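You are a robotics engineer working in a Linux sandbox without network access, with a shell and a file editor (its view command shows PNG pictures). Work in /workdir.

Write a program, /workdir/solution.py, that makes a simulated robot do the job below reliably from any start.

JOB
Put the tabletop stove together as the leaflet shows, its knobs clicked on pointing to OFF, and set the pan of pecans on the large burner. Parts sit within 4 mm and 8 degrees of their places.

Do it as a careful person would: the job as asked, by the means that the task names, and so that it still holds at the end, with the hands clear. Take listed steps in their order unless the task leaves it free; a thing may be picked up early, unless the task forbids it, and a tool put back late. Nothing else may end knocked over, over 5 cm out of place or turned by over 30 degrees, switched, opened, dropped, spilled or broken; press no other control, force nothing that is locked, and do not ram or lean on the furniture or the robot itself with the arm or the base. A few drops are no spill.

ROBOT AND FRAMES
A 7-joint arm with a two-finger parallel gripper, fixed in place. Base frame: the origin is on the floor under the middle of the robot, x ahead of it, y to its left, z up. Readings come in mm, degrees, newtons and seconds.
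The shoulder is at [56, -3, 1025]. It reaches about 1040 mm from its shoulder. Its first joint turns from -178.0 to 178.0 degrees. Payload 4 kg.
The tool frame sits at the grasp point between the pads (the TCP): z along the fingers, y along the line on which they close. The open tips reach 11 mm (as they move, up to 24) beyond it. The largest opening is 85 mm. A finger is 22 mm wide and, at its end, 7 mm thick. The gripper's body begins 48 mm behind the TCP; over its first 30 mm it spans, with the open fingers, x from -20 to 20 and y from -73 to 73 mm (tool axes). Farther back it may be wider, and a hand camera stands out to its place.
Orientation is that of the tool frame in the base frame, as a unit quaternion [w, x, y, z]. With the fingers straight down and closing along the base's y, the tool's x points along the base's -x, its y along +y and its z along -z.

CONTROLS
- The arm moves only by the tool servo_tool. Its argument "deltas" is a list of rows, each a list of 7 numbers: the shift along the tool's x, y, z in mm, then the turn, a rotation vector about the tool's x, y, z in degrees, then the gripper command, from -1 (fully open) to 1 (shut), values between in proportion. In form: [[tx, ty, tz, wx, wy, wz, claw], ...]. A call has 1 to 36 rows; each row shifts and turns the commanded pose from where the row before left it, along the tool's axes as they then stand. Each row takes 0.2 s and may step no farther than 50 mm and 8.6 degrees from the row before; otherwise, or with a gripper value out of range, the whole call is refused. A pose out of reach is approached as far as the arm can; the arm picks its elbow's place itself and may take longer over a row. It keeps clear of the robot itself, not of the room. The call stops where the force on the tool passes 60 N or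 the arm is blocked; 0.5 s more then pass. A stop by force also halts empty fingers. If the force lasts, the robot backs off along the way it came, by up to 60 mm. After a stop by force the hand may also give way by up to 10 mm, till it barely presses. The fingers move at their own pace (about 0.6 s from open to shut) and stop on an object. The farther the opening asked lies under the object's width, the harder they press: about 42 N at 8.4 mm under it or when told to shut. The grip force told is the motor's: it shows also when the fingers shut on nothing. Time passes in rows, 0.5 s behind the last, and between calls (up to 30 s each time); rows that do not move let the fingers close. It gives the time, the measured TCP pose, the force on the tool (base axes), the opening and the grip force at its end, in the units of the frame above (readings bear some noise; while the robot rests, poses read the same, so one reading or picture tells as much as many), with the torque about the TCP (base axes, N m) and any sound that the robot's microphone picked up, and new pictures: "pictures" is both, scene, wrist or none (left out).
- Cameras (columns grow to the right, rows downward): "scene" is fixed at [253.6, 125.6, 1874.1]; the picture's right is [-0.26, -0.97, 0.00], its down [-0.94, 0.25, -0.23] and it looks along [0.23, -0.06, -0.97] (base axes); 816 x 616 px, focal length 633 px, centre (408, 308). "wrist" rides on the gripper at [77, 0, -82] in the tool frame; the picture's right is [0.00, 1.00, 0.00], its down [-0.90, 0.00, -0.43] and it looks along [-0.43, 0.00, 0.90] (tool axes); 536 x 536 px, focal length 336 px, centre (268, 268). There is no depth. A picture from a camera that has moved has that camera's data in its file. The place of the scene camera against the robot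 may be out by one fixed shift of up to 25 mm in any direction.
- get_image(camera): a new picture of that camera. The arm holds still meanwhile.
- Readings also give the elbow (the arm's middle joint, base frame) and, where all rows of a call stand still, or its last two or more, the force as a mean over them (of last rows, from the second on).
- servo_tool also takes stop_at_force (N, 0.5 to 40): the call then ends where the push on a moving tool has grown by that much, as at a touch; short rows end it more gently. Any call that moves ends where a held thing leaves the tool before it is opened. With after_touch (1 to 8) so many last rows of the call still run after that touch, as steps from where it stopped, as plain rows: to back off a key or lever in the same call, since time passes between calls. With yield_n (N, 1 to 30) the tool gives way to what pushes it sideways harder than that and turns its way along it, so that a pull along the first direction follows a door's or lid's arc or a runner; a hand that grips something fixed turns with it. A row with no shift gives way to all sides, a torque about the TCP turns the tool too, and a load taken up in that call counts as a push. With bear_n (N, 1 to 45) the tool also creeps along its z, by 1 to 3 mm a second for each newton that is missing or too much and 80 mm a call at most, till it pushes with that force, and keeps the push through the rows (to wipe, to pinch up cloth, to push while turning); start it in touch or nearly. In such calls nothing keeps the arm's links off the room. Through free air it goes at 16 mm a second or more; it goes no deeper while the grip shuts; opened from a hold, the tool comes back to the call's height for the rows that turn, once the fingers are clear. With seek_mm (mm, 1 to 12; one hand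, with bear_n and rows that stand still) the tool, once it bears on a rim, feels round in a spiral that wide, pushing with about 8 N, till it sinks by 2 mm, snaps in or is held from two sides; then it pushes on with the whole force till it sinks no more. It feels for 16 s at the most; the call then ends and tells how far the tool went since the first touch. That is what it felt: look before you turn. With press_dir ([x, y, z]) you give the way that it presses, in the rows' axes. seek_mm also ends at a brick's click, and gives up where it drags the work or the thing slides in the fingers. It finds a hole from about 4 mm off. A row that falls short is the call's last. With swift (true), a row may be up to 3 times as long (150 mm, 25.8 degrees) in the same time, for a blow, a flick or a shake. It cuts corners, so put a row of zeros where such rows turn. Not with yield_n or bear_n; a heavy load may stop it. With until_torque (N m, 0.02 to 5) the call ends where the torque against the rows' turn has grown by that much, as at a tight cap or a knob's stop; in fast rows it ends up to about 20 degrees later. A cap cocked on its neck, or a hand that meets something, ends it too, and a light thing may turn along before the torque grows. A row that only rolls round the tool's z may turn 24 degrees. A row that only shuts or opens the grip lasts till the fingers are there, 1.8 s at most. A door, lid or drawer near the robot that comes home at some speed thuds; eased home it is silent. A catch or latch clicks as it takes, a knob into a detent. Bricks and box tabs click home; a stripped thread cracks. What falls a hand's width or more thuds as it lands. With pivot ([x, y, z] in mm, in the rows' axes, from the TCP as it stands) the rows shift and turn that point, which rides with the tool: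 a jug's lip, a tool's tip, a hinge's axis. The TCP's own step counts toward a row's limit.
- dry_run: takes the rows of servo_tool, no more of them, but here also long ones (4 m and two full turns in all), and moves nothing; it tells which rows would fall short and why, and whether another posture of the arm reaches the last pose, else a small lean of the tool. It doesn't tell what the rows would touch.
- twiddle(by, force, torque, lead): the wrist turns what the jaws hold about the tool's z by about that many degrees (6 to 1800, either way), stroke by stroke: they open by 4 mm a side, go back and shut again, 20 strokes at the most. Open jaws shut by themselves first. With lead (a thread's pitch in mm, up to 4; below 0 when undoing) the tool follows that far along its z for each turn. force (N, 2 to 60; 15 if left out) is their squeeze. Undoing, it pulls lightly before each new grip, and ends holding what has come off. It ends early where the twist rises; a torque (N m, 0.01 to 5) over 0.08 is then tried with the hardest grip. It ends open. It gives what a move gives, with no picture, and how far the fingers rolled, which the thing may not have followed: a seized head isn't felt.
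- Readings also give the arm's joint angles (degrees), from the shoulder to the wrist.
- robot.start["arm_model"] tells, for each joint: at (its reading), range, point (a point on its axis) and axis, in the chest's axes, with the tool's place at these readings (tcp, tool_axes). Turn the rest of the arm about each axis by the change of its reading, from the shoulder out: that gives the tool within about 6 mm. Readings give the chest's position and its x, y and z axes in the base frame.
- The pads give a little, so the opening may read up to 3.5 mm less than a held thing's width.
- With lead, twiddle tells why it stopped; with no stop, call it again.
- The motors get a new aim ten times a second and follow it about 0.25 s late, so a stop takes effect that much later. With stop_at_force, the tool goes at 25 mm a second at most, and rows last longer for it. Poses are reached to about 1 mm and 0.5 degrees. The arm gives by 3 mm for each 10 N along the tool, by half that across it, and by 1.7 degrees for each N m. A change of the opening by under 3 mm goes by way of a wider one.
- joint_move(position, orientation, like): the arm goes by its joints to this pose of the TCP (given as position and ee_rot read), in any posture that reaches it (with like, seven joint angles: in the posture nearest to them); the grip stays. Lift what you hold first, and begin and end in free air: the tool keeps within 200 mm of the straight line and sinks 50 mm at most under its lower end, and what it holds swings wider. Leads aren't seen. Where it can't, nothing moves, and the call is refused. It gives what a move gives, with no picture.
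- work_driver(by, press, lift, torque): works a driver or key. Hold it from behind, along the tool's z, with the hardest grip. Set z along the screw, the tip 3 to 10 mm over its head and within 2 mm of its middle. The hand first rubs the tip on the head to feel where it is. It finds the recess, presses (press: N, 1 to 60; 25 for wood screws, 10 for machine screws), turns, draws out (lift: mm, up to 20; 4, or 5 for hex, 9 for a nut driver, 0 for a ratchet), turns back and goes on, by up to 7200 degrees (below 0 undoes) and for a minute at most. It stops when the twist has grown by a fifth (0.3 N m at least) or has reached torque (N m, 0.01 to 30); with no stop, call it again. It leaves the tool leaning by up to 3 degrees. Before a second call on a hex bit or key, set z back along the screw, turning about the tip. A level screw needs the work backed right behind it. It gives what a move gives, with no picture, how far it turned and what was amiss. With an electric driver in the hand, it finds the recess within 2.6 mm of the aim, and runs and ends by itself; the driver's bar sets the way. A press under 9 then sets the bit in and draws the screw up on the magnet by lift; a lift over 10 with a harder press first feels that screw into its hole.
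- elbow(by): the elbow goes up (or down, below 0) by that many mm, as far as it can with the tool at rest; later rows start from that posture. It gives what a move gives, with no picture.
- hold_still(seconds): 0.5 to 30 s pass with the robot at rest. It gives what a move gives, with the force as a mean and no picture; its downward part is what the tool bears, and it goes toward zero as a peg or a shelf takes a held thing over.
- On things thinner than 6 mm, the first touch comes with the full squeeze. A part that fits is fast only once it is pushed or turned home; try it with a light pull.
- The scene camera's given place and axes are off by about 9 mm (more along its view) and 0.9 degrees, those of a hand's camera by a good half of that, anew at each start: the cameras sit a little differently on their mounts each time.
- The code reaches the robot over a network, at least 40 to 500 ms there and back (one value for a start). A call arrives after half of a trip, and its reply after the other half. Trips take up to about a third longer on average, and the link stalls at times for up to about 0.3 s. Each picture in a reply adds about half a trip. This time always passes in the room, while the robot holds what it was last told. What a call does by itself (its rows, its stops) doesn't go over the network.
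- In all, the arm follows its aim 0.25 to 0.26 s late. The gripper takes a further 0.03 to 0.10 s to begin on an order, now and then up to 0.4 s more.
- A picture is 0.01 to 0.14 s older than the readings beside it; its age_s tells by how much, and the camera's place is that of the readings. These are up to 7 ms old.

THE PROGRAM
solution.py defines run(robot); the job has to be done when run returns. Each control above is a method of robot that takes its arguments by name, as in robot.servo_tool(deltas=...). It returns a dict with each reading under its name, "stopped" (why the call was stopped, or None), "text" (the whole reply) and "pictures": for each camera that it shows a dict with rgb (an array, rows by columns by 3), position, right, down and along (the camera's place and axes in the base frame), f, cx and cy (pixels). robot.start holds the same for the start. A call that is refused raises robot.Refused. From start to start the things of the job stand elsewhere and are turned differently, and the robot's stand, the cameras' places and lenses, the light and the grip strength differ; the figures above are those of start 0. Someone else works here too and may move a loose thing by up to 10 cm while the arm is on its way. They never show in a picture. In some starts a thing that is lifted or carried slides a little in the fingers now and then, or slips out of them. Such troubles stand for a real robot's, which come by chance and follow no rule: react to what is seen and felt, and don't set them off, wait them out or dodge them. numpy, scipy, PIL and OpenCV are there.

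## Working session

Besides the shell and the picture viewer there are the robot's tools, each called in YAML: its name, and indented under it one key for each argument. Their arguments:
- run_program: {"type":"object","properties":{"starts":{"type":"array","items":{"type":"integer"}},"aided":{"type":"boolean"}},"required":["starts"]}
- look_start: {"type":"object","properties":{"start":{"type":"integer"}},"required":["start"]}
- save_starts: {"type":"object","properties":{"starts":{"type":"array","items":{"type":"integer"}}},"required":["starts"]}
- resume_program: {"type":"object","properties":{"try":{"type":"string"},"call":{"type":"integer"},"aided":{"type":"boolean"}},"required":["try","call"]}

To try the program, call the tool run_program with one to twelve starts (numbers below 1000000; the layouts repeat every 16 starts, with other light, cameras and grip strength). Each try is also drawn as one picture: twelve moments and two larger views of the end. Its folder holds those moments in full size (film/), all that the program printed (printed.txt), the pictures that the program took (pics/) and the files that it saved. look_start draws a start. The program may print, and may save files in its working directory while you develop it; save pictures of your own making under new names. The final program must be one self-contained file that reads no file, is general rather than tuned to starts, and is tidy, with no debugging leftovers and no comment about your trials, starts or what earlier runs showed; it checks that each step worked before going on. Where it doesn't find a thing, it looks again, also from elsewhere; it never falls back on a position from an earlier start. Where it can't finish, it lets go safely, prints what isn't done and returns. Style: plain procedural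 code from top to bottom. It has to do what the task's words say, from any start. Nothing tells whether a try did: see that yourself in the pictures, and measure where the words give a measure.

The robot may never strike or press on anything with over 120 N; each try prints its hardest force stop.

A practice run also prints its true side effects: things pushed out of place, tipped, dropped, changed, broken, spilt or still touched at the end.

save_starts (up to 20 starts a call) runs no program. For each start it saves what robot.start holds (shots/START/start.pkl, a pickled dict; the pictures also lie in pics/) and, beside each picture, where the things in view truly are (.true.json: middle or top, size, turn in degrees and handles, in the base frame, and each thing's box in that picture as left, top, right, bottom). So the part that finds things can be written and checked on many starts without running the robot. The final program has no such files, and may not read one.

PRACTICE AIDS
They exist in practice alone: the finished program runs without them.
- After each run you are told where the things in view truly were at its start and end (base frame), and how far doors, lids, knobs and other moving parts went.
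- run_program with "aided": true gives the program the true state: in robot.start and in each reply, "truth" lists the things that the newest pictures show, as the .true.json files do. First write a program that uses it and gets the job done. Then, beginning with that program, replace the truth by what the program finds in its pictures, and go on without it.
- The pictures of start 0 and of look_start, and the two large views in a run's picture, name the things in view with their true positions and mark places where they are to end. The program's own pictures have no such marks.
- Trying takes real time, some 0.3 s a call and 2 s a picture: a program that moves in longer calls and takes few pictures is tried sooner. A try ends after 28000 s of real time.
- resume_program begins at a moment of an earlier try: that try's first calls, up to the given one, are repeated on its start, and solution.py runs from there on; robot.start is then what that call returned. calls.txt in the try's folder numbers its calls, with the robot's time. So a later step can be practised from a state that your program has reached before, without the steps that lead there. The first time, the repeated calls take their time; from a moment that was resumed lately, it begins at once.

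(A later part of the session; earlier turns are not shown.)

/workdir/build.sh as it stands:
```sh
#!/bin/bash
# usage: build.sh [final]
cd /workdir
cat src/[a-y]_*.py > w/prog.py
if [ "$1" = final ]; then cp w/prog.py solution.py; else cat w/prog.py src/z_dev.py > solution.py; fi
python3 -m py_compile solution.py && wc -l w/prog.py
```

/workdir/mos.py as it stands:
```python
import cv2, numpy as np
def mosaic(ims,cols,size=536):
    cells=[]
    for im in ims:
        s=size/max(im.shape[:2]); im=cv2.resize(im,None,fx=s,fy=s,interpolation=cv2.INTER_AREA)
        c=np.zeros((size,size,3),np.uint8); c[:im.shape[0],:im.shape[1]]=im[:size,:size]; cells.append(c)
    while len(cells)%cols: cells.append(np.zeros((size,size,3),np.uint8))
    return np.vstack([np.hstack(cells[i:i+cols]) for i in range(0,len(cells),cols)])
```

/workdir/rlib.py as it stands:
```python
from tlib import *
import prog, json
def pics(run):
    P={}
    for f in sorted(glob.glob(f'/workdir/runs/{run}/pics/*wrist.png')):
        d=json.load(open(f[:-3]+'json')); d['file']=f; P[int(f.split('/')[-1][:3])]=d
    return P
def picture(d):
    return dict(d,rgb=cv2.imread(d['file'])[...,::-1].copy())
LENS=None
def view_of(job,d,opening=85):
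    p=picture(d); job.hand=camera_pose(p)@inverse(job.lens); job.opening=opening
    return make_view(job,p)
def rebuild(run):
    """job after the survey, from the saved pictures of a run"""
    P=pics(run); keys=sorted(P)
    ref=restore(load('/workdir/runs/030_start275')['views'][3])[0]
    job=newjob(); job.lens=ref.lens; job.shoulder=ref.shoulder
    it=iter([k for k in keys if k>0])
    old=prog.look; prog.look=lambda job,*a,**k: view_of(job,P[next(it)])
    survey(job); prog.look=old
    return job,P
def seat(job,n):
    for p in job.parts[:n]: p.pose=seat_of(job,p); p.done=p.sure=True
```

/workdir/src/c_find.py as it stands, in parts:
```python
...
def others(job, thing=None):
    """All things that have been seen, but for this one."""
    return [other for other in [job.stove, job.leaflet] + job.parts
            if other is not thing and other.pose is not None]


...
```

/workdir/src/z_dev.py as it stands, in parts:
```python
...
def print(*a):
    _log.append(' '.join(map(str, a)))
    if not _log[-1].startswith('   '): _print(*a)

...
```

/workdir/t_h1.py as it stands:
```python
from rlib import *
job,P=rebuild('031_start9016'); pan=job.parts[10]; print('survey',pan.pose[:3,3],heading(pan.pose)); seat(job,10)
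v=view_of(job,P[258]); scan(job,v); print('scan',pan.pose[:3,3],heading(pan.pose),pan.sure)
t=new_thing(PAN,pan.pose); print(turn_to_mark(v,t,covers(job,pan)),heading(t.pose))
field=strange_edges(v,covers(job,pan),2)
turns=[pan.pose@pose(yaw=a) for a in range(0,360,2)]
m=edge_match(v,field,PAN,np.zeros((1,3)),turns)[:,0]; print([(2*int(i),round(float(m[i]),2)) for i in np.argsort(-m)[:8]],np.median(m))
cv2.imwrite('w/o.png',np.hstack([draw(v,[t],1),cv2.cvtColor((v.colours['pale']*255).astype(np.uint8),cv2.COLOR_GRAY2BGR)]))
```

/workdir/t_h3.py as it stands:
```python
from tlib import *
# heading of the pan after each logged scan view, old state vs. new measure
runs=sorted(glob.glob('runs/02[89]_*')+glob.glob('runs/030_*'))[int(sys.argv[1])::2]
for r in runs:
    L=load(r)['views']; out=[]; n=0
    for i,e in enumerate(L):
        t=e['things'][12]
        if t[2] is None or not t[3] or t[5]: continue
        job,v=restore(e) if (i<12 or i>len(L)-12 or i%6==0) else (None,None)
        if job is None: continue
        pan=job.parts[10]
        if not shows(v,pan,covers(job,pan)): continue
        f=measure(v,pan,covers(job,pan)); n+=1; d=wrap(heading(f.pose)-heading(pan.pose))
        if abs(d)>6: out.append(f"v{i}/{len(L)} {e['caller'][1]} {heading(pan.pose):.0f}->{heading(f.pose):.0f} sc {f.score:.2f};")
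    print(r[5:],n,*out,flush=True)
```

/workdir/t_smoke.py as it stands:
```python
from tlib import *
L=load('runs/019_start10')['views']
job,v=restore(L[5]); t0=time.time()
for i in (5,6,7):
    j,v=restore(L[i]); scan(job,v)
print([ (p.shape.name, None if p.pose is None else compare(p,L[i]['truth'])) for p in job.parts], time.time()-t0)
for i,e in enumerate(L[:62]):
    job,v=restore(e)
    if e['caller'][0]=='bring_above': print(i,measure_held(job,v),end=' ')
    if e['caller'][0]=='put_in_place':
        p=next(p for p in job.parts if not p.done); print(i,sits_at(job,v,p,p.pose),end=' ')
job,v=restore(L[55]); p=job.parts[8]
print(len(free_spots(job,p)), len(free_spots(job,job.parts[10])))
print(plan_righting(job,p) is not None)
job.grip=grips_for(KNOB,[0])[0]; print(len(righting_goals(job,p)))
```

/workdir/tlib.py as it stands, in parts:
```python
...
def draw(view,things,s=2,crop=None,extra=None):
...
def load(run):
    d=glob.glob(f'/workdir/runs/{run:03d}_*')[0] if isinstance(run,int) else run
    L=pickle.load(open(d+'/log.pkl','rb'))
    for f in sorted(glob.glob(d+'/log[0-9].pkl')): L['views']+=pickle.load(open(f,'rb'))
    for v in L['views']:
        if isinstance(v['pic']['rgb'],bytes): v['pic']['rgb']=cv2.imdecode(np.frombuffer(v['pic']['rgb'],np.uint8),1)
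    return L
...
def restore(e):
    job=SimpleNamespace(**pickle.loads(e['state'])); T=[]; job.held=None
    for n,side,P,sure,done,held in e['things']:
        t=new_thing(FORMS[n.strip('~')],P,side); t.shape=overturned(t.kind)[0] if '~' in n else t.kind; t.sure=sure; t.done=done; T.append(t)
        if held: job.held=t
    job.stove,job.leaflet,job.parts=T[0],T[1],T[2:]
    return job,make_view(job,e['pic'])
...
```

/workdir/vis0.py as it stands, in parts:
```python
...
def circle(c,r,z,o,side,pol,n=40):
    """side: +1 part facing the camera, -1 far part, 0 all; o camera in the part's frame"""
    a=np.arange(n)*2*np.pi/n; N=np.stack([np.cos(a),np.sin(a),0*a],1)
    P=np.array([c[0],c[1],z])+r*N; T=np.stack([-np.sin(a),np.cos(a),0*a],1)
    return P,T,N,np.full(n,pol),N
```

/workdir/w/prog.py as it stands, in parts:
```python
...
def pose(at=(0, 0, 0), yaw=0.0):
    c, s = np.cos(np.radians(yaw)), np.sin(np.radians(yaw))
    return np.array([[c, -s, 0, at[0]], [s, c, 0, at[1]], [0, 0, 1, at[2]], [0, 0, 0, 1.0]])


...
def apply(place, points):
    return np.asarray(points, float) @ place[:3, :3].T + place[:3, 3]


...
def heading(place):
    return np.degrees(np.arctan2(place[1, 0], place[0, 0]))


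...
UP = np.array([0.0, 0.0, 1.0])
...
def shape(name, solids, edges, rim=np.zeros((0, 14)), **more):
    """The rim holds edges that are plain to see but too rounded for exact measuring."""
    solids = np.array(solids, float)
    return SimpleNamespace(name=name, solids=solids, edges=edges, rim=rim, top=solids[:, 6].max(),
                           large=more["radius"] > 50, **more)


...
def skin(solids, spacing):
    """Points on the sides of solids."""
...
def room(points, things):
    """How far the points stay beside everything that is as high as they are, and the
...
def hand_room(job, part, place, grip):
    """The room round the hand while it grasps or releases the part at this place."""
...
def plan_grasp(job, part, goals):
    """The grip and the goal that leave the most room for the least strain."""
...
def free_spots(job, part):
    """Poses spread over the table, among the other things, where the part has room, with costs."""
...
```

```bash
cd /workdir; (OMP_NUM_THREADS=1 python t_h3.py 0 > w/a.txt 2>&1 & OMP_NUM_THREADS=1 python t_h3.py 1 > w/b.txt 2>&1; wait); cat w/a.txt w/b.txt | grep -- '->'; python t_h1.py | head -3; python t_smoke.py 2>&1 | tail -5; ./build.sh; awk 'length>100' src/[a-e]*.py
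```

```text
030_start281 4 v69/75 look_down_on 1->-98 sc 0.71;
030_start286 4 v93/99 look_down_on 0->-89 sc 0.90;
survey [674.55 -12.35 740.57] -13.087390273492034
scan [674.79 -12.49 740.57] -13.12863277946193 True
False -13.12863277946193
[('large burner base', array([   0.33,    0.24,    0.12, -171.  ])), ('small burner base', array([  -0.3 ,   -0.25,    0.12, -174.  ])), ('large flame ring', array([ 0.85, -0.59,  0.12,  0.  ])), ('small flame ring', array([0.79, 0.45, 0.12, 0.  ])), ('large burner cap', array([ 0.51, -0.03,  0.12,  0.  ])), ('small burner cap', array([0.8 , 0.21, 0.12, 0.  ])), ('grate', array([0.49, 0.84, 0.12, 0.11])), ('grate', array([0.77, 0.42, 0.12, 0.01])), ('knob', array([-0.72, -0.04,  0.12, 61.  ])), ('knob', array([ 0.73,  0.16,  0.12, 23.  ])), ('pan', array([ 1.13, -0.66,  0.12,  0.61]))] 9.376823902130127
11 True 12 True 16 True 17 True 28 True 29 True 33 True 34 True 38 True 39 True 43 True 44 True 48 True 49 True 53 True 54 True 58 True 59 True 60 True 24 24
True
18576
1651 w/prog.py
```

run_program:
  starts: [4003,9016,13013,14014]

```text
start 4003: the program ran to its end; ended at 908 s after 318 calls; force stops 0; side effects: none; picture: runs/032_start4003/film.png
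truly, at the start (base frame, mm): tabletop stove middle [516.0, -132.0, 787.0], turned -90.0 degrees; large burner base middle [437.0, 146.0, 753.0], turned -42.0 degrees; large flame ring middle [508.0, 327.0, 749.0], turned -138.0 degrees; large burner cap middle [406.0, 288.0, 747.0], turned -30.0 degrees; burner grate middle [713.0, 233.0, 769.0], turned 77.0 degrees; small burner base middle [488.0, -397.0, 753.0], turned -79.0 degrees; small flame ring middle [434.0, -544.0, 749.0], turned 115.0 degrees; small burner cap middle [510.0, -487.0, 747.0], turned -103.0 degrees; burner grate middle [683.0, -494.0, 769.0], turned 149.0 degrees; pecan pan middle [838.0, -240.0, 781.0], turned 28.0 degrees; stove knob middle [567.0, 131.0, 752.0], turned -170.0 degrees; stove knob middle [404.0, -410.0, 752.0], turned -55.0 degrees
truly, at the end (base frame, mm): tabletop stove middle [516.0, -132.0, 787.0], turned -90.0 degrees; burner grate middle [556.0, -32.0, 835.0], turned 0.0 degrees; small burner base middle [555.0, -232.0, 819.0], turned -90.0 degrees; small flame ring middle [555.0, -232.0, 835.0], turned 157.0 degrees; small burner cap middle [555.0, -232.0, 845.0], turned -89.0 degrees; burner grate middle [557.0, -232.0, 835.0], turned 180.0 degrees; pecan pan middle [586.0, 17.0, 905.0], turned 58.0 degrees; stove knob middle [419.0, -32.0, 821.0], turned -90.0 degrees; stove knob middle [419.0, -232.0, 821.0], turned -90.0 degrees
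Again: the large burner cap has slipped out of the fingers.
Again: the large burner cap has slipped out of the fingers.
Again: the pan has slipped out of the fingers.
The stove is together and the pan stands on the large burner.
calls 318 views 103 sim time 907.3 cpu 110

start 9016: the program ran to its end; ended at 685 s after 251 calls; force stops 0; side effects: none; picture: runs/032_start9016/film.png
truly, at the start (base frame, mm): tabletop stove middle [430.0, 75.0, 787.0], turned -90.0 degrees; large burner base middle [408.0, 412.0, 753.0], turned -2.0 degrees; large flame ring middle [408.0, 528.0, 749.0], turned 17.0 degrees; large burner cap middle [289.0, 475.0, 747.0], turned -171.0 degrees; burner grate middle [555.0, 448.0, 769.0], turned -7.0 degrees; small burner base middle [429.0, -202.0, 753.0], turned -31.0 degrees; small flame ring middle [300.0, -204.0, 749.0], turned 25.0 degrees; small burner cap middle [423.0, -444.0, 747.0], turned 99.0 degrees; burner grate middle [618.0, -362.0, 769.0], turned -102.0 degrees; pecan pan middle [732.0, -25.0, 781.0], turned -13.0 degrees; stove knob middle [298.0, 319.0, 752.0], turned 61.0 degrees; stove knob middle [527.0, -194.0, 752.0], turned 69.0 degrees
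truly, at the end (base frame, mm): tabletop stove middle [430.0, 75.0, 787.0], turned -90.0 degrees; burner grate middle [471.0, 175.0, 835.0], turned 0.0 degrees; small burner base middle [470.0, -26.0, 819.0], turned -90.0 degrees; small flame ring middle [471.0, -25.0, 835.0], turned 70.0 degrees; small burner cap middle [471.0, -25.0, 845.0], turned 144.0 degrees; burner grate middle [470.0, -25.0, 835.0], turned -90.0 degrees; pecan pan middle [500.0, 224.0, 905.0], turned 59.0 degrees; stove knob middle [333.0, 175.0, 821.0], turned -89.0 degrees; stove knob middle [333.0, -25.0, 821.0], turned -90.0 degrees
Again: the large flame ring is not between the fingers.
The stove is together and the pan stands on the large burner.
calls 251 views 83 sim time 684.9 cpu 85

start 13013: the program ran to its end; ended at 717 s after 277 calls; force stops 0; side effects: none; picture: runs/032_start13013/film.png
truly, at the start (base frame, mm): tabletop stove middle [464.0, -125.0, 787.0], turned -89.0 degrees; large burner base middle [464.0, 145.0, 753.0], turned 81.0 degrees; large flame ring middle [371.0, 295.0, 749.0], turned 178.0 degrees; large burner cap middle [475.0, 299.0, 747.0], turned -41.0 degrees; burner grate middle [647.0, 240.0, 769.0], turned 69.0 degrees; small burner base middle [424.0, -418.0, 753.0], turned -82.0 degrees; small flame ring middle [439.0, -511.0, 749.0], turned 43.0 degrees; small burner cap middle [538.0, -473.0, 747.0], turned -135.0 degrees; burner grate middle [714.0, -483.0, 769.0], turned -79.0 degrees; pecan pan middle [787.0, -175.0, 781.0], turned 17.0 degrees; stove knob middle [377.0, 130.0, 752.0], turned -93.0 degrees; stove knob middle [344.0, -560.0, 752.0], turned 172.0 degrees
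truly, at the end (base frame, mm): tabletop stove middle [464.0, -125.0, 787.0], turned -89.0 degrees; burner grate middle [503.0, -24.0, 835.0], turned 0.0 degrees; small burner base middle [506.0, -225.0, 819.0], turned -90.0 degrees; small flame ring middle [505.0, -225.0, 835.0], turned 86.0 degrees; small burner cap middle [504.0, -225.0, 845.0], turned -120.0 degrees; burner grate middle [505.0, -224.0, 835.0], turned 0.0 degrees; pecan pan middle [532.0, 24.0, 905.0], turned 59.0 degrees; stove knob middle [366.0, -26.0, 821.0], turned -90.0 degrees; stove knob middle [368.0, -226.0, 821.0], turned -90.0 degrees
Again: the large burner base is not between the fingers.
Again: the small flame ring has slipped out of the fingers.
The stove is together and the pan stands on the large burner.
calls 277 views 92 sim time 717.0 cpu 98

start 14014: the program ran to its end; ended at 550 s after 227 calls; force stops 0; side effects: none; picture: runs/032_start14014/film.png
truly, at the start (base frame, mm): tabletop stove middle [480.0, 25.0, 787.0], turned -90.0 degrees; large burner base middle [438.0, 302.0, 753.0], turned -85.0 degrees; large flame ring middle [460.0, 508.0, 749.0], turned -14.0 degrees; large burner cap middle [327.0, 483.0, 747.0], turned 160.0 degrees; burner grate middle [639.0, 384.0, 769.0], turned 163.0 degrees; small burner base middle [511.0, -267.0, 753.0], turned -177.0 degrees; small flame ring middle [425.0, -414.0, 749.0], turned -3.0 degrees; small burner cap middle [542.0, -462.0, 747.0], turned -100.0 degrees; burner grate middle [675.0, -302.0, 769.0], turned 19.0 degrees; pecan pan middle [743.0, -55.0, 781.0], turned -89.0 degrees; stove knob middle [460.0, 428.0, 752.0], turned -116.0 degrees; stove knob middle [357.0,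 -426.0, 752.0], turned 15.0 degrees
truly, at the end (base frame, mm): tabletop stove middle [480.0, 25.0, 787.0], turned -90.0 degrees; burner grate middle [521.0, 126.0, 835.0], turned 180.0 degrees; small burner base middle [521.0, -75.0, 819.0], turned -89.0 degrees; small flame ring middle [521.0, -76.0, 835.0], turned 27.0 degrees; small burner cap middle [521.0, -75.0, 845.0], turned -70.0 degrees; burner grate middle [521.0, -75.0, 835.0], turned 0.0 degrees; pecan pan middle [550.0, 176.0, 905.0], turned 60.0 degrees; stove knob middle [383.0, 125.0, 821.0], turned -90.0 degrees; stove knob middle [383.0, -75.0, 821.0], turned -90.0 degrees
The stove is together and the pan stands on the large burner.
calls 227 views 75 sim time 549.5 cpu 69
```

```bash
cd /workdir; for r in 032_start9016 032_start13013; do grep -B2 -A6 "not between" runs/$r/dev.txt | cut -c1-190; echo; done; grep -A14 "pan has slipped" runs/032_start4003/dev.txt | cut -c1-190; cat dbuild.sh; ls w/*.py *.py | tr '\n' ' '
```

```text
   [58 t=180 v21] plan_grasp large flame ring [407.8 527.2 740.5] h0.0 l0.0 pick [-16.6  -0.    0. ] room 22 strain 0 | place [ 1.8 -0.   0. ] room 23 strain 0
   [63 t=194 v23] stands_at False sc 0.04 large flame ring
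Again: the large flame ring is not between the fingers.
   [66 t=204 v24] stove_near sc 0.89 [429.8  74.6 806.5] h-0.2 l0.0
   [66 t=204 v24] stands_at True sc 0.77 large burner base
   [66 t=204 v24] stands_at True sc 0.79 small burner base
   [66 t=204 v24] review [429.7  74.4 806.5] h-0.2 l0.0 [1, 1, 0, 0, 0, 0, 0, 0, 0, 0, 0]
   [74 t=233 v28] best_lie large flame ring spot [429.4 584.5 749.5] -> [429.5 584.9 740.3] h0.0 l0.2 sc 0.82 hits 403
   [76 t=244 v29] plan_grasp large flame ring [429.5 584.5 740.3] h0.0 l0.0 pick [-27.8  10.    0. ] room 22 strain 4 | place [ 6.8 10.   0. ] room 23 strain 3

   [20 t=74 v9] plan_grasp large burner base [463.6 145.1 740.3] h-8.9 l0.0 pick [101.3   0.    0. ] room 17 strain 3 | place [-46.3   0.   -0. ] room 10 strain 1
   [25 t=90 v11] stands_at False sc 0.04 large burner base
Again: the large burner base is not between the fingers.
   [28 t=101 v11] face_table done
   [30 t=105 v12] stove_near sc 0.90 [ 462.7 -124.8  806.3] h0.5 l0.0
   [30 t=105 v12] review [ 462.9 -125.   806.3] h0.4 l0.0 [0, 0, 0, 0, 0, 0, 0, 0, 0, 0, 0]
   [38 t=134 v16] best_lie large burner base spot [400.7 209.3 753.3] -> [400.8 209.2 740.1] h0.4 l0.2 sc 0.78 hits 506
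   [40 t=145 v17] plan_grasp large burner base [400.7 209.1 740.1] h-7.1 l0.0 pick [111.4   0.    0. ] room 19 strain 3 | place [-26.3   0.   -0. ] room 20 strain 1
   [45 t=161 v19] stands_at True sc 0.80 large burner base

Again: the pan has slipped out of the fingers.
   [295 t=847 v95] stove_near sc 0.98 [ 516.6 -132.2  806.2] h-0.2 l0.0
   [295 t=847 v95] review [ 516.6 -132.1  806.2] h-0.2 l0.0 [1, 1, 1, 1, 1, 1, 1, 1, 1, 1, 0]
   [297 t=853 v96] search pan [ 786.9 -271.   740.2] h26.8 l0.0
   [299 t=856 v97] plan_grasp pan [ 786.8 -271.   740.2] h26.7 l0.0 pick [43.6 10.  -5.5] room 47 strain 7 | place [59.8 10.  -5.5] room 100 strain 5
   [304 t=868 v99] stands_at True sc 0.79 pan
   [309 t=887 v99] lower 1.7 True off [-1.  -0.6  1.7 -1.2 -0.  -0.1] 
   [311 t=890 v100] centre_pan sc 0.82 [-2.1  0.2  0.   0.  -0.   0.1]
   [314 t=895 v101] sits_at True sc 0.91 [-0.4  0.6  0.5 -0.   0.1 -1.6] pan
   [316 t=903 v101] face_table done
   [318 t=907 v102] stove_near sc 0.97 [ 516.6 -132.   806.2] h-0.2 l0.0
   [318 t=907 v102] stands_at True sc 0.89 grate
   [318 t=907 v102] stands_at True sc 0.88 knob
   [318 t=907 v102] stands_at True sc 0.90 knob
   [318 t=907 v102] stands_at True sc 0.96 pan
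#!/bin/bash
cd /workdir; ./build.sh; for f in "$@"; do cat dev/$f.py >> solution.py; done; python3 -m py_compile solution.py
bench.py e1.py ed.py lib0.py mkdrop.py mkheld.py mkmark.py mkset.py mos.py mpics.py odd.py rlib.py show.py solution.py t1.py t10.py t11.py t12.py t13.py t14.py t2.py t3.py t4.py t5.py t6.py t7.py t8.py t9.py t_b2.py t_b3.py t_bad.py t_blur.py t_cal.py t_calls.py t_dim.py t_dv.py t_ex1.py t_ex2.py t_ex3.py t_ex4.py t_f5.py t_fall.py t_fall1.py t_fall2.py t_fall3.py t_fall4.py t_h1.py t_h2.py t_h3.py t_h4.py t_h5.py t_held.py t_id.py t_j.py t_mark.py t_mv.py t_nc.py t_nc2.py t_p3.py t_p4.py t_pan.py t_pan2.py t_pan5.py t_prof.py t_r5.py t_res.py t_rim.py t_roll.py t_score.py t_slips.py t_smoke.py t_w.py tlib.py vis0.py w/final_v1.py w/prog.py w/prog_b.py w/prog_old.py 
```

```bash
cd /workdir; ls dev; cat dev/inject.py
```

```text
drops.py
inject.py
pan.py
resume.py
touch.py

# ---- experiment: drop parts in odd attitudes, then let the ordinary recovery run
_put = put_in_place
_D.rng = None
def put_in_place(job, part):
    if _D.rng is None:
        _D.rng = np.random.default_rng(int(abs(job.stove.pose[0, 3]) * 100000) % 1000003)
    rng, form = _D.rng, part.kind
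    if part.tries > 1 or rng.random() > SHARE.get(form.family, 0.5):
        return _put(job, part)
    locate(job, part)
    mode = rng.choice(['flip', 'side', 'stove', 'near', 'edge'], p=[.35, .15, .25, .1, .15])
    if form is GRATE: mode = rng.choice(['stove', 'edge'])
    if form is PAN: mode = 'stove'
    gs = grips_for(form, [-35] if mode == 'flip' else [0])
    grip = min(gs, key=lambda g: strain(job, part.pose @ g) + crowding(hand_room(job, part, part.pose, g)[0]))
    if hand_room(job, part, part.pose, grip)[0] < 2 or strain(job, part.pose @ grip) > 80:
        return _put(job, part)
    pick(job, part, grip)
    spots = free_spots(job, part)
    at = spots[rng.integers(min(len(spots), 10))][0][:3, 3] if spots else part.pose[:3, 3]
    pitch = {'flip': 73, 'side': rng.uniform(55, 73)}.get(mode, rng.uniform(0, 25) * (form is not PAN))
    if mode == 'stove':
        at = apply(job.stove.pose, (rng.uniform(-110, 110), rng.uniform(-170, 170), 0))
        if form is PAN: at = apply(job.stove.pose, (rng.uniform(20, 90), rng.uniform(40, 130), 0))
    if mode == 'edge':
        at = apply(job.stove.pose, (rng.uniform(-20, 100), rng.choice([-1, 1]) * rng.uniform(185, 215), 0))
    if mode == 'near':
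        o = [p for p in job.parts if p is not part and p.sure and not p.done and p.shape is not PAN]
        if o:
            o = o[rng.integers(len(o))]
            d = unit((job.stove.pose[:3, 3] + (100, 0, 0) - o.pose[:3, 3]) * (1, 1, 0))
            at = o.pose[:3, 3] + d * (min(o.shape.radius, 79) + .3 * form.radius)
    best = None
    for turn in range(-150, 151, 15):
        hand = hand_pose(at, azimuth(job, at) + turn, pitch, hand_angles(job, job.hand)[2] * (form is PAN))
        hand[:2, 3] += at[:2] - (hand @ inverse(job.grip))[:2, 3]
        body = np.vstack([hand_points(wide_opening(form)), apply(inverse(job.grip), skin(form.solids, 10))])
        pts = apply(hand, body)
        up = max(rise_needed(pts, others(job, part), 12), job.table + 20 - pts[:, 2].min()) + (15 if mode in ('stove', 'edge') and form is not PAN else 0)
        hand = raised(hand, up)
        c = up + strain(job, hand)
        if best is None or c < best[0]: best = c, hand
    hand = best[1]
    travel(job, hand)
    job.held = None
    set_opening(job, wide_opening(form) + 10 if form is PAN else 85)
    move(job, raised(job.aim, 70))
    lose(job, part)
    look(job, np.append(at[:2], job.table + 366))
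    T = [t for t in _D.views[-1]['truth'] if t['name'].endswith(form.name)]
    print('DROP', mode, form.name, 'v', len(_D.views) - 1, 'pitch', round(pitch), 'at', at.round(), [(t['centre'], t['tilt']) for t in T])
    raise Mishap('dropped')
SHARE = dict(pan=0.4, grate=0.8, base=0.4, ring=0.3, cap=0.3, knob=0.3)
```

```bash
cd /workdir; sed -e "s/^SHARE = .*/SHARE = dict(pan=0.0, grate=0.0, base=0.15, ring=0.15, cap=0.15, knob=1.0)/" -e "s/p=\[.35, .15, .25, .1, .15\]/p=[.4, .3, .1, .1, .1]/" dev/inject.py > dev/injknob.py; ./dbuild.sh injknob
```

```text
1651 w/prog.py
```

run_program:
  starts: [403,404,405,406,407,408]
  aided: true

```text
start 403: the program ran to its end; ended at 1012 s after 344 calls; force stops 0; side effects: none; picture: runs/033_start403/film.png
truly, at the start (base frame, mm): tabletop stove middle [516.0, -132.0, 787.0], turned -90.0 degrees; large burner base middle [437.0, 147.0, 753.0], turned -42.0 degrees; large flame ring middle [508.0, 327.0, 749.0], turned -137.0 degrees; large burner cap middle [406.0, 288.0, 747.0], turned -30.0 degrees; burner grate middle [712.0, 234.0, 769.0], turned 77.0 degrees; small burner base middle [488.0, -397.0, 753.0], turned -79.0 degrees; small flame ring middle [434.0, -543.0, 749.0], turned 115.0 degrees; small burner cap middle [510.0, -487.0, 747.0], turned -103.0 degrees; burner grate middle [684.0, -493.0, 769.0], turned 149.0 degrees; pecan pan middle [838.0, -240.0, 781.0], turned 28.0 degrees; stove knob middle [567.0, 131.0, 752.0], turned -170.0 degrees; stove knob middle [404.0, -409.0, 752.0], turned -55.0 degrees
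truly, at the end (base frame, mm): tabletop stove middle [516.0, -132.0, 787.0], turned -90.0 degrees; large burner base middle [556.0, -31.0, 819.0], turned -90.0 degrees; large flame ring middle [555.0, -32.0, 835.0], turned 178.0 degrees; large burner cap middle [556.0, -32.0, 845.0], turned -75.0 degrees; burner grate middle [557.0, -32.0, 835.0], turned 0.0 degrees; small burner base middle [556.0, -232.0, 819.0], turned -90.0 degrees; small flame ring middle [556.0, -232.0, 835.0], turned 160.0 degrees; small burner cap middle [555.0, -233.0, 845.0], turned -89.0 degrees; burner grate middle [556.0, -232.0, 835.0], turned -180.0 degrees; pecan pan middle [838.0, -240.0, 781.0], turned 28.0 degrees; stove knob middle [567.0, 131.0, 752.0], turned -170.0 degrees; stove knob middle [471.0, -406.0, 759.0], turned 120.0 degrees
DROP side knob v 60 pitch 59 at [ 435. -379.  741.] [([567.0, 131.0, 752.0], 0), ([385.0, -423.0, 752.0], 180)]
Again: dropped.
Again: the knob cannot be reached.
Again: the knob cannot be reached.
Again: the knob cannot be reached.
Again: the knob cannot be reached.
Again: the knob cannot be reached.
Again: the knob cannot be reached.
Again: the knob cannot be reached.
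Again: the knob cannot be reached.
Again: the knob cannot be reached.
Again: the knob cannot be reached.
Again: the knob cannot be reached.
Stopped: the knob could not be put in its place.
Not in place: knob, knob, pan
calls 344 views 123 sim time 1012.0 cpu 157

start 404: the program ran to its end; ended at 1267 s after 459 calls; force stops 0; side effects: none; picture: runs/033_start404/film.png
truly, at the start (base frame, mm): tabletop stove middle [427.0, -123.0, 787.0], turned -86.0 degrees; large burner base middle [723.0, -128.0, 753.0], turned 66.0 degrees; large flame ring middle [390.0, 139.0, 749.0], turned -113.0 degrees; large burner cap middle [355.0, 248.0, 747.0], turned -75.0 degrees; burner grate middle [543.0, 298.0, 769.0], turned -2.0 degrees; small burner base middle [350.0, -621.0, 753.0], turned 117.0 degrees; small flame ring middle [473.0, -572.0, 749.0], turned 20.0 degrees; small burner cap middle [374.0, -379.0, 747.0], turned 49.0 degrees; burner grate middle [522.0, -433.0, 769.0], turned -90.0 degrees; pecan pan middle [701.0, -339.0, 781.0], turned -95.0 degrees; stove knob middle [298.0, 131.0, 752.0], turned -105.0 degrees; stove knob middle [343.0, -453.0, 752.0], turned 173.0 degrees
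truly, at the end (base frame, mm): tabletop stove middle [427.0, -123.0, 787.0], turned -86.0 degrees; burner grate middle [461.0, -21.0, 835.0], turned 4.0 degrees; small burner base middle [474.0, -221.0, 819.0], turned -86.0 degrees; small flame ring middle [473.0, -220.0, 835.0], turned 84.0 degrees; small burner cap middle [473.0, -221.0, 845.0], turned 112.0 degrees; burner grate middle [474.0, -221.0, 835.0], turned 4.0 degrees; pecan pan middle [491.0, 29.0, 905.0], turned 60.0 degrees; stove knob middle [337.0, -229.0, 821.0], turned -86.0 degrees; stove knob middle [324.0, -30.0, 821.0], turned -87.0 degrees
DROP flip small burner base v 18 pitch 73 at [ 381. -561.  740.] [([308.0, -587.0, 753.0], 180)]
Again: dropped.
Again: the large flame ring has slipped out of the fingers.
Again: the fingers met something on the way to the large burner cap.
DROP side knob v 91 pitch 63 at [ 464. -394.  740.] [([298.0, 131.0, 752.0], 0), ([418.0, -447.0, 752.0], 180)]
Again: dropped.
DROP flip knob v 118 pitch 73 at [629. 221. 740.] [([655.0, 278.0, 752.0], 180), ([324.0, -30.0, 821.0], 0)]
Again: dropped.
The stove is together and the pan stands on the large burner.
calls 459 views 150 sim time 1266.6 cpu 190

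start 405: the program ran to its end; ended at 825 s after 242 calls; force stops 0; side effects: none; picture: runs/033_start405/film.png
truly, at the start (base frame, mm): tabletop stove middle [464.0, -125.0, 787.0], turned -89.0 degrees; large burner base middle [464.0, 145.0, 753.0], turned 81.0 degrees; large flame ring middle [371.0, 295.0, 749.0], turned 178.0 degrees; large burner cap middle [475.0, 298.0, 747.0], turned -41.0 degrees; burner grate middle [647.0, 240.0, 769.0], turned 69.0 degrees; small burner base middle [424.0, -418.0, 753.0], turned -82.0 degrees; small flame ring middle [439.0, -511.0, 749.0], turned 43.0 degrees; small burner cap middle [538.0, -473.0, 747.0], turned -135.0 degrees; burner grate middle [714.0, -483.0, 769.0], turned -79.0 degrees; pecan pan middle [787.0, -176.0, 781.0], turned 17.0 degrees; stove knob middle [377.0, 130.0, 752.0], turned -93.0 degrees; stove knob middle [344.0, -560.0, 752.0], turned 172.0 degrees
truly, at the end (base frame, mm): tabletop stove middle [464.0, -125.0, 787.0], turned -89.0 degrees; large burner base middle [504.0, -25.0, 819.0], turned -89.0 degrees; large flame ring middle [503.0, -24.0, 835.0], turned 134.0 degrees; large burner cap middle [475.0, 298.0, 747.0], turned -41.0 degrees; burner grate middle [647.0, 240.0, 769.0], turned 69.0 degrees; small burner base middle [505.0, -225.0, 819.0], turned -90.0 degrees; small flame ring middle [872.0, -281.0, 749.0], turned 46.0 degrees; small burner cap middle [538.0, -473.0, 747.0], turned -135.0 degrees; burner grate middle [714.0, -483.0, 769.0], turned -79.0 degrees; pecan pan middle [787.0, -176.0, 781.0], turned 17.0 degrees; stove knob middle [377.0, 130.0, 752.0], turned -93.0 degrees; stove knob middle [344.0, -560.0, 752.0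], turned 172.0 degrees
DROP flip small flame ring v 30 pitch 73 at [ 830. -301.  740.] [([872.0, -281.0, 749.0], 0)]
Again: dropped.
Stopped: the small flame ring was not found.
Not in place: small flame ring, large burner cap, small burner cap, grate, grate, knob, knob, pan
calls 242 views 104 sim time 824.9 cpu 182

start 406: the program ran to its end; ended at 937 s after 350 calls; force stops 0; side effects: none; picture: runs/033_start406/film.png
truly, at the start (base frame, mm): tabletop stove middle [486.0, -115.0, 787.0], turned -90.0 degrees; large burner base middle [443.0, 156.0, 753.0], turned -95.0 degrees; large flame ring middle [446.0, 340.0, 749.0], turned 125.0 degrees; large burner cap middle [423.0, 244.0, 747.0], turned -99.0 degrees; burner grate middle [607.0, 215.0, 769.0], turned -173.0 degrees; small burner base middle [472.0, -447.0, 753.0], turned -70.0 degrees; small flame ring middle [482.0, -550.0, 749.0], turned 76.0 degrees; small burner cap middle [348.0, -432.0, 747.0], turned -69.0 degrees; burner grate middle [642.0, -570.0, 769.0], turned 76.0 degrees; pecan pan middle [792.0, -197.0, 781.0], turned -1.0 degrees; stove knob middle [333.0, 192.0, 752.0], turned -1.0 degrees; stove knob middle [366.0, -593.0, 752.0], turned 69.0 degrees
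truly, at the end (base frame, mm): tabletop stove middle [486.0, -115.0, 787.0], turned -90.0 degrees; large burner base middle [527.0, -15.0, 819.0], turned -90.0 degrees; burner grate middle [527.0, -15.0, 835.0], turned -180.0 degrees; small burner base middle [527.0, -215.0, 819.0], turned -90.0 degrees; small flame ring middle [527.0, -215.0, 835.0], turned 106.0 degrees; small burner cap middle [527.0, -216.0, 845.0], turned -117.0 degrees; burner grate middle [527.0, -215.0, 835.0], turned 0.0 degrees; pecan pan middle [554.0, 36.0, 905.0], turned 62.0 degrees; stove knob middle [390.0, -216.0, 821.0], turned -89.0 degrees; stove knob middle [389.0, -16.0, 821.0], turned -90.0 degrees
Again: the small burner cap has slipped out of the fingers.
DROP edge knob v 75 pitch 5 at [ 488. -309.  806.] [([333.0, 192.0, 752.0], 0), ([579.0, -584.0, 752.0], 0)]
Again: dropped.
DROP near knob v 102 pitch 4 at [422. 192. 740.] [([426.0, 193.0, 752.0], 0), ([389.0, -16.0, 821.0], 0)]
Again: dropped.
The stove is together and the pan stands on the large burner.
calls 350 views 120 sim time 936.2 cpu 131

start 407: the program ran to its end; ended at 812 s after 253 calls; force stops 0; side effects: none; picture: runs/033_start407/film.png
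truly, at the start (base frame, mm): tabletop stove middle [469.0, -37.0, 787.0], turned -92.0 degrees; large burner base middle [447.0, 246.0, 753.0], turned -2.0 degrees; large flame ring middle [471.0, 419.0, 749.0], turned -139.0 degrees; large burner cap middle [379.0, 366.0, 747.0], turned -102.0 degrees; burner grate middle [641.0, 387.0, 769.0], turned -144.0 degrees; small burner base middle [445.0, -302.0, 753.0], turned -94.0 degrees; small flame ring middle [427.0, -419.0, 749.0], turned -12.0 degrees; small burner cap middle [335.0, -439.0, 747.0], turned -15.0 degrees; burner grate middle [623.0, -421.0, 769.0], turned 172.0 degrees; pecan pan middle [799.0, -128.0, 781.0], turned -47.0 degrees; stove knob middle [346.0, 241.0, 752.0], turned 28.0 degrees; stove knob middle [362.0, -312.0, 752.0], turned 45.0 degrees
truly, at the end (base frame, mm): tabletop stove middle [469.0, -37.0, 787.0], turned -92.0 degrees; large burner base middle [513.0, 61.0, 819.0], turned -92.0 degrees; large flame ring middle [513.0, 62.0, 835.0], turned -171.0 degrees; large burner cap middle [379.0, 366.0, 747.0], turned -102.0 degrees; burner grate middle [641.0, 387.0, 769.0], turned -144.0 degrees; small burner base middle [505.0, -137.0, 819.0], turned -92.0 degrees; small flame ring middle [701.0, -331.0, 749.0], turned 43.0 degrees; small burner cap middle [335.0, -439.0, 747.0], turned -15.0 degrees; burner grate middle [623.0, -421.0, 769.0], turned 172.0 degrees; pecan pan middle [799.0, -128.0, 781.0], turned -47.0 degrees; stove knob middle [346.0, 241.0, 752.0], turned 28.0 degrees; stove knob middle [362.0, -312.0, 752.0], turned 45.0 degrees
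DROP flip small flame ring v 30 pitch 73 at [ 697. -300.  741.] [([701.0, -331.0, 749.0], 0)]
Again: dropped.
Again: the grate cannot be moved aside.
Again: the grate cannot be moved aside.
Again: the grate cannot be moved aside.
Again: the grate cannot be moved aside.
Again: the grate cannot be moved aside.
Again: the grate cannot be moved aside.
Again: the grate cannot be moved aside.
Again: the grate cannot be moved aside.
Again: the grate cannot be moved aside.
Again: the grate cannot be moved aside.
Again: the grate cannot be moved aside.
Stopped: the small flame ring could not be put in its place.
Not in place: small flame ring, large burner cap, small burner cap, grate, grate, knob, knob, pan
calls 253 views 109 sim time 811.9 cpu 175

start 408: the program ran to its end; ended at 1064 s after 389 calls; force stops 0; side effects: none; picture: runs/033_start408/film.png
truly, at the start (base frame, mm): tabletop stove middle [430.0, 75.0, 787.0], turned -90.0 degrees; large burner base middle [408.0, 412.0, 753.0], turned -2.0 degrees; large flame ring middle [408.0, 528.0, 749.0], turned 17.0 degrees; large burner cap middle [289.0, 475.0, 747.0], turned -171.0 degrees; burner grate middle [555.0, 448.0, 769.0], turned -7.0 degrees; small burner base middle [429.0, -202.0, 753.0], turned -31.0 degrees; small burner cap middle [423.0, -444.0, 747.0], turned 99.0 degrees; burner grate middle [618.0, -362.0, 769.0], turned -102.0 degrees; pecan pan middle [732.0, -25.0, 781.0], turned -13.0 degrees; stove knob middle [298.0, 319.0, 752.0], turned 61.0 degrees; stove knob middle [527.0, -194.0, 752.0], turned 69.0 degrees
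truly, at the end (base frame, mm): tabletop stove middle [430.0, 75.0, 787.0], turned -90.0 degrees; burner grate middle [470.0, 175.0, 835.0], turned 0.0 degrees; small burner base middle [471.0, -25.0, 819.0], turned -90.0 degrees; small flame ring middle [471.0, -25.0, 835.0], turned 71.0 degrees; small burner cap middle [471.0, -25.0, 845.0], turned 145.0 degrees; burner grate middle [470.0, -26.0, 835.0], turned -90.0 degrees; pecan pan middle [499.0, 224.0, 905.0], turned 58.0 degrees; stove knob middle [333.0, -25.0, 821.0], turned -90.0 degrees; stove knob middle [333.0, 175.0, 821.0], turned -90.0 degrees
DROP side knob v 60 pitch 58 at [ 467. -344.  741.] [([298.0, 319.0, 752.0], 0), ([434.0, -316.0, 759.0], 90)]
Again: dropped.
Again: the knob is not between the fingers.
Again: the knob has slipped out of the fingers.
Again: the knob is not between the fingers.
Again: the pan has slipped out of the fingers.
The stove is together and the pan stands on the large burner.
calls 389 views 131 sim time 1063.8 cpu 142
```

```bash
cd /workdir; grep -A24 "DROP" runs/033_start403/dev.txt | grep -v "stands_at\|stove_near" | cut -c1-210; echo; grep -A16 "DROP" runs/033_start405/dev.txt | grep -v "stands_at\|stove_near"| cut -c1-210; echo; grep -A16 "DROP" runs/033_start407/dev.txt| grep -v "stands_at\|stove_near" | cut -c1-210
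```

```text
DROP side knob v 60 pitch 59 at [ 435. -379.  741.] [([567.0, 131.0, 752.0], 0), ([385.0, -423.0, 752.0], 180)]
Again: dropped.
   [190 t=468 v61] review [ 515.7 -131.   806.6] h-0.1 l0.0 [1, 1, 1, 1, 1, 1, 1, 1, 0, 0, 0]
   [192 t=473 v62] likely_places [(7.1, [382.0, -426.0, 753.0]), (2.1, [541.0, -318.0, 819.0]), (2.1, [505.0, -318.0, 819.0])]
   [198 t=494 v65] best_lie knob spot [ 382.4 -425.7  752.6] -> [ 384.9 -422.2  764.1] h77.3 l179.9 sc 0.79 hits 365
   [198 t=494 v65] plan_righting knob pick [-69.4 -45.    0. ] wrist [33.4 86.8 39. ] room 61 strain 16
   [209 t=533] release at [ 483.1 -414.9  765.7] h174.8 l111.3 left 69 low -1.2 [87.7 66.2  0.1] [-83.7, 82.6, -26.7, 52.8, -32.5, 79.9, 128.2]
   [211 t=537 v67] set_aside done
   [213 t=543 v68] likely_places [(5.3, [470.0, -406.0, 753.0]), (2.8, [332.0, -340.0, 753.0]), (2.4, [632.0, -316.0, 819.0])]
   [219 t=563 v71] best_lie knob spot [ 469.8 -405.7  752.6] -> [ 460.7 -411.7  759.2] h-60.1 l90.1 sc 0.74 hits 295
   [219 t=563 v71] plan_righting knob pick [ 73.6 -20.1  -1.1] wrist [-20.6  64.1 -53. ] room -6 strain 8
Again: the knob cannot be reached.
   [222 t=581 v71] face_table done
   [224 t=586 v72] review [ 515.7 -131.   806.6] h-0.1 l0.0 [1, 1, 1, 1, 1, 1, 1, 1, 0, 0, 0]
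   [232 t=610 v76] best_lie knob spot [ 471.  -405.5  754.1] -> [ 460.7 -411.7  759. ] h-60.0 l90.0 sc 0.78 hits 308
   [232 t=610 v76] plan_righting knob pick [ 73.5 -20.    0.8] wrist [-19.2  66.9 -55.1] room -4 strain 8
Again: the knob cannot be reached.

DROP flip small flame ring v 30 pitch 73 at [ 830. -301.  740.] [([872.0, -281.0, 749.0], 0)]
Again: dropped.
   [93 t=244 v30] face_table done
   [95 t=248 v31] review [ 464.3 -124.5  806.1] h0.5 l0.0 [1, 1, 1, 0, 0, 0, 0, 0, 0, 0, 0]
   [103 t=274 v35] best_lie small flame ring spot [ 872.  -280.9  749.1] -> None sc 0.00 hits 0
   [111 t=303 v39] best_lie small flame ring spot [ 872.2 -280.8  749.1] -> None sc 0.00 hits 0
   [113 t=310 v40] likely_places [(0.1, [559.0, -518.0, 749.0]), (0.0, [559.0, -518.0, 749.0]), (0.0, [559.0, -518.0, 749.0])]
   [119 t=330 v43] best_lie small flame ring spot [ 559.3 -518.1  749.1] -> None sc 0.00 hits 0
   [121 t=342 v44] likely_places [(2.9, [559.0, -9.0, 815.0]), (2.1, [544.0, -39.0, 835.0]), (1.9, [538.0, 21.0, 815.0])]
   [127 t=362 v47] best_lie small flame ring spot [558.9  -8.6 815.1] -> None sc 0.00 hits 0
   [129 t=370 v48] likely_places [(2.6, [462.0, -87.0, 835.0]), (2.5, [339.0, -300.0, 815.0]), (2.0, [354.0, -243.0, 815.0])]
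   [135 t=395 v51] best_lie small flame ring spot [461.7 -86.9 835.1] -> None sc 0.00 hits 0
   [137 t=405 v52] likely_places [(1.8, [531.0, -732.0, 749.0]), (1.4, [327.0, -732.0, 749.0]), (1.3, [495.0, -732.0, 749.0])]
   [143 t=426 v55] best_lie small flame ring spot [ 338.7 -299.9  815.1] -> None sc 0.00 hits 0
   [145 t=438 v56] likely_places [(3.1, [289.0, 140.0, 749.0]), (2.0, [469.0, -4.0, 835.0]), (2.0, [337.0, -64.0, 815.0])]
   [151 t=463 v59] best_lie small flame ring spot [289.2 140.3 749.1] -> None sc 0.00 hits 0

DROP flip small flame ring v 30 pitch 73 at [ 697. -300.  741.] [([701.0, -331.0, 749.0], 0)]
Again: dropped.
   [93 t=240 v31] review [469.2 -37.2 806.7] h-2.2 l0.0 [1, 1, 1, 0, 0, 0, 0, 0, 0, 0, 0]
   [101 t=266 v35] best_lie small flame ring spot [ 700.3 -331.5  749.7] -> [ 700.4 -331.8  740.7] h-0.0 l0.7 sc 0.83 hits 364
   [103 t=276 v36] plan_grasp small flame ring [ 700.6 -331.9  740.7] h-0.0 l0.0 pick [-73.1  30.   -0. ] room 5 strain 15 | place [35.5 30.  -0. ] room 25 strain 10
Again: the grate cannot be moved aside.
   [107 t=292 v37] face_table done
   [109 t=295 v38] review [469.2 -37.2 806.7] h-2.2 l0.0 [1, 1, 1, 0, 0, 0, 0, 0, 0, 0, 0]
   [117 t=321 v42] best_lie small flame ring spot [ 700.3 -331.9  749.7] -> [ 700.6 -331.7  740.4] h0.0 l0.6 sc 0.85 hits 374
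   [119 t=331 v43] plan_grasp small flame ring [ 700.6 -331.7  740.4] h0.0 l0.0 pick [-73.1  30.    0. ] room 5 strain 15 | place [35.5 30.  -0. ] room 25 strain 10
Again: the grate cannot be moved aside.
```

```bash
cd /workdir; cat > show2.py <<'EOF'
from tlib import *
# show2.py cols size run:idx,idx ...
ims=[]
for a in sys.argv[3:]:
    r,ii=a.split(':'); L=load(glob.glob('/workdir/runs/'+r)[0])['views']
    for i in map(int,ii.split(',')):
        job,v=restore(L[i]); im=draw(v,others(job) if '-n' not in r else [],1); cv2.putText(im,f"{r[-3:]} v{i} {L[i]['caller'][:2]}",(4,16),0,.55,(0,255,0),2); ims.append(im)
cv2.imwrite('w/o.png',mosaic(ims,int(sys.argv[1]),int(sys.argv[2])))
EOF
python show2.py 4 400 033_start403:68,69,70,71 033_start405:32,33,34,35 033_start407:33,34,35,36
```

```text
(no output)
```

View /workdir/w/o.png

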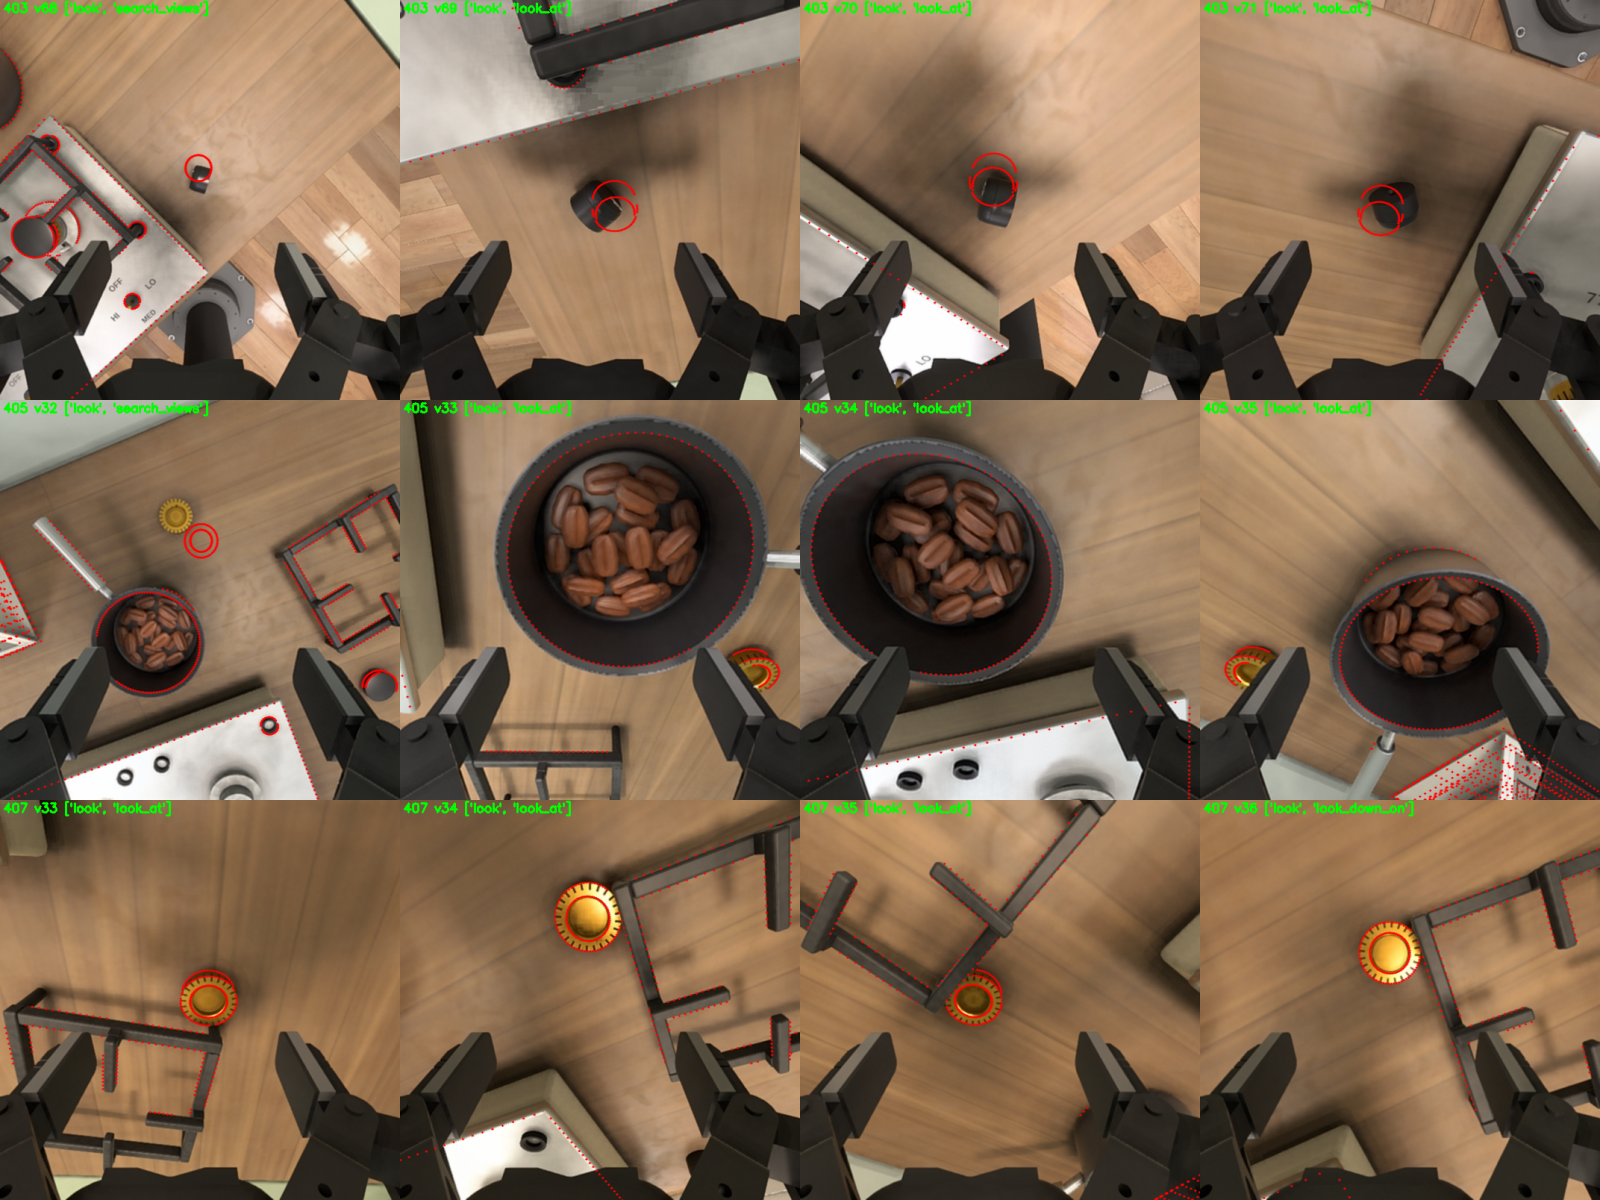

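```bash
cd /workdir; cat > t_g1.py <<'EOF'
from tlib import *
L=load('runs/033_start407')['views']; print([ (i,L[i]['caller'][1]) for i in range(35,40)])
job,v=restore(L[38]); ring=job.parts[3]; g=job.parts[7]
print(ring.pose[:3,3],g.pose[:3,3],heading(g.pose))
loose=[o for o in job.parts if o is not ring and o.sure and not o.done]
print('gap',room(apply(ring.pose, skin(ring.shape.solids, 6)) + UP * 8, loose)[0])
S=free_spots(job,g); print(len(S),[(s[:2,3].round(),round(c)) for s,c in S])
p=plan_grasp(job,g,S); print(p is None or hand_room(job,g,g.pose,p[0])[0])
im=np.full((1000,1400,3),255,np.uint8)
def px(q): return (int(700-q[1]),int(1100-q[0]))
cv2.polylines(im,[np.array([px(q) for q in job.table_area[:,0]])],True,(0,160,0))
for t in others(job):
    for q in apply(t.pose,skin(t.shape.solids,4)): cv2.circle(im,px(q),1,(0,0,0),-1)
cv2.imwrite('w/o.png',cv2.resize(im,None,fx=.6,fy=.6,interpolation=cv2.INTER_AREA))
EOF
python t_g1.py
```

```text
[(35, 'look_at'), (36, 'look_down_on'), (37, 'look_down_on'), (38, 'review'), (39, 'search_views')]
[ 700.26 -331.91  740.67] [640.32 386.37 740.7 ] 35.53799854857051
gap -1.658318006635028
4 [(array([580., 326.]), 9), (array([610., 386.]), 21), (array([520., 296.]), 27), (array([640., 296.]), 28)]
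100.0
```

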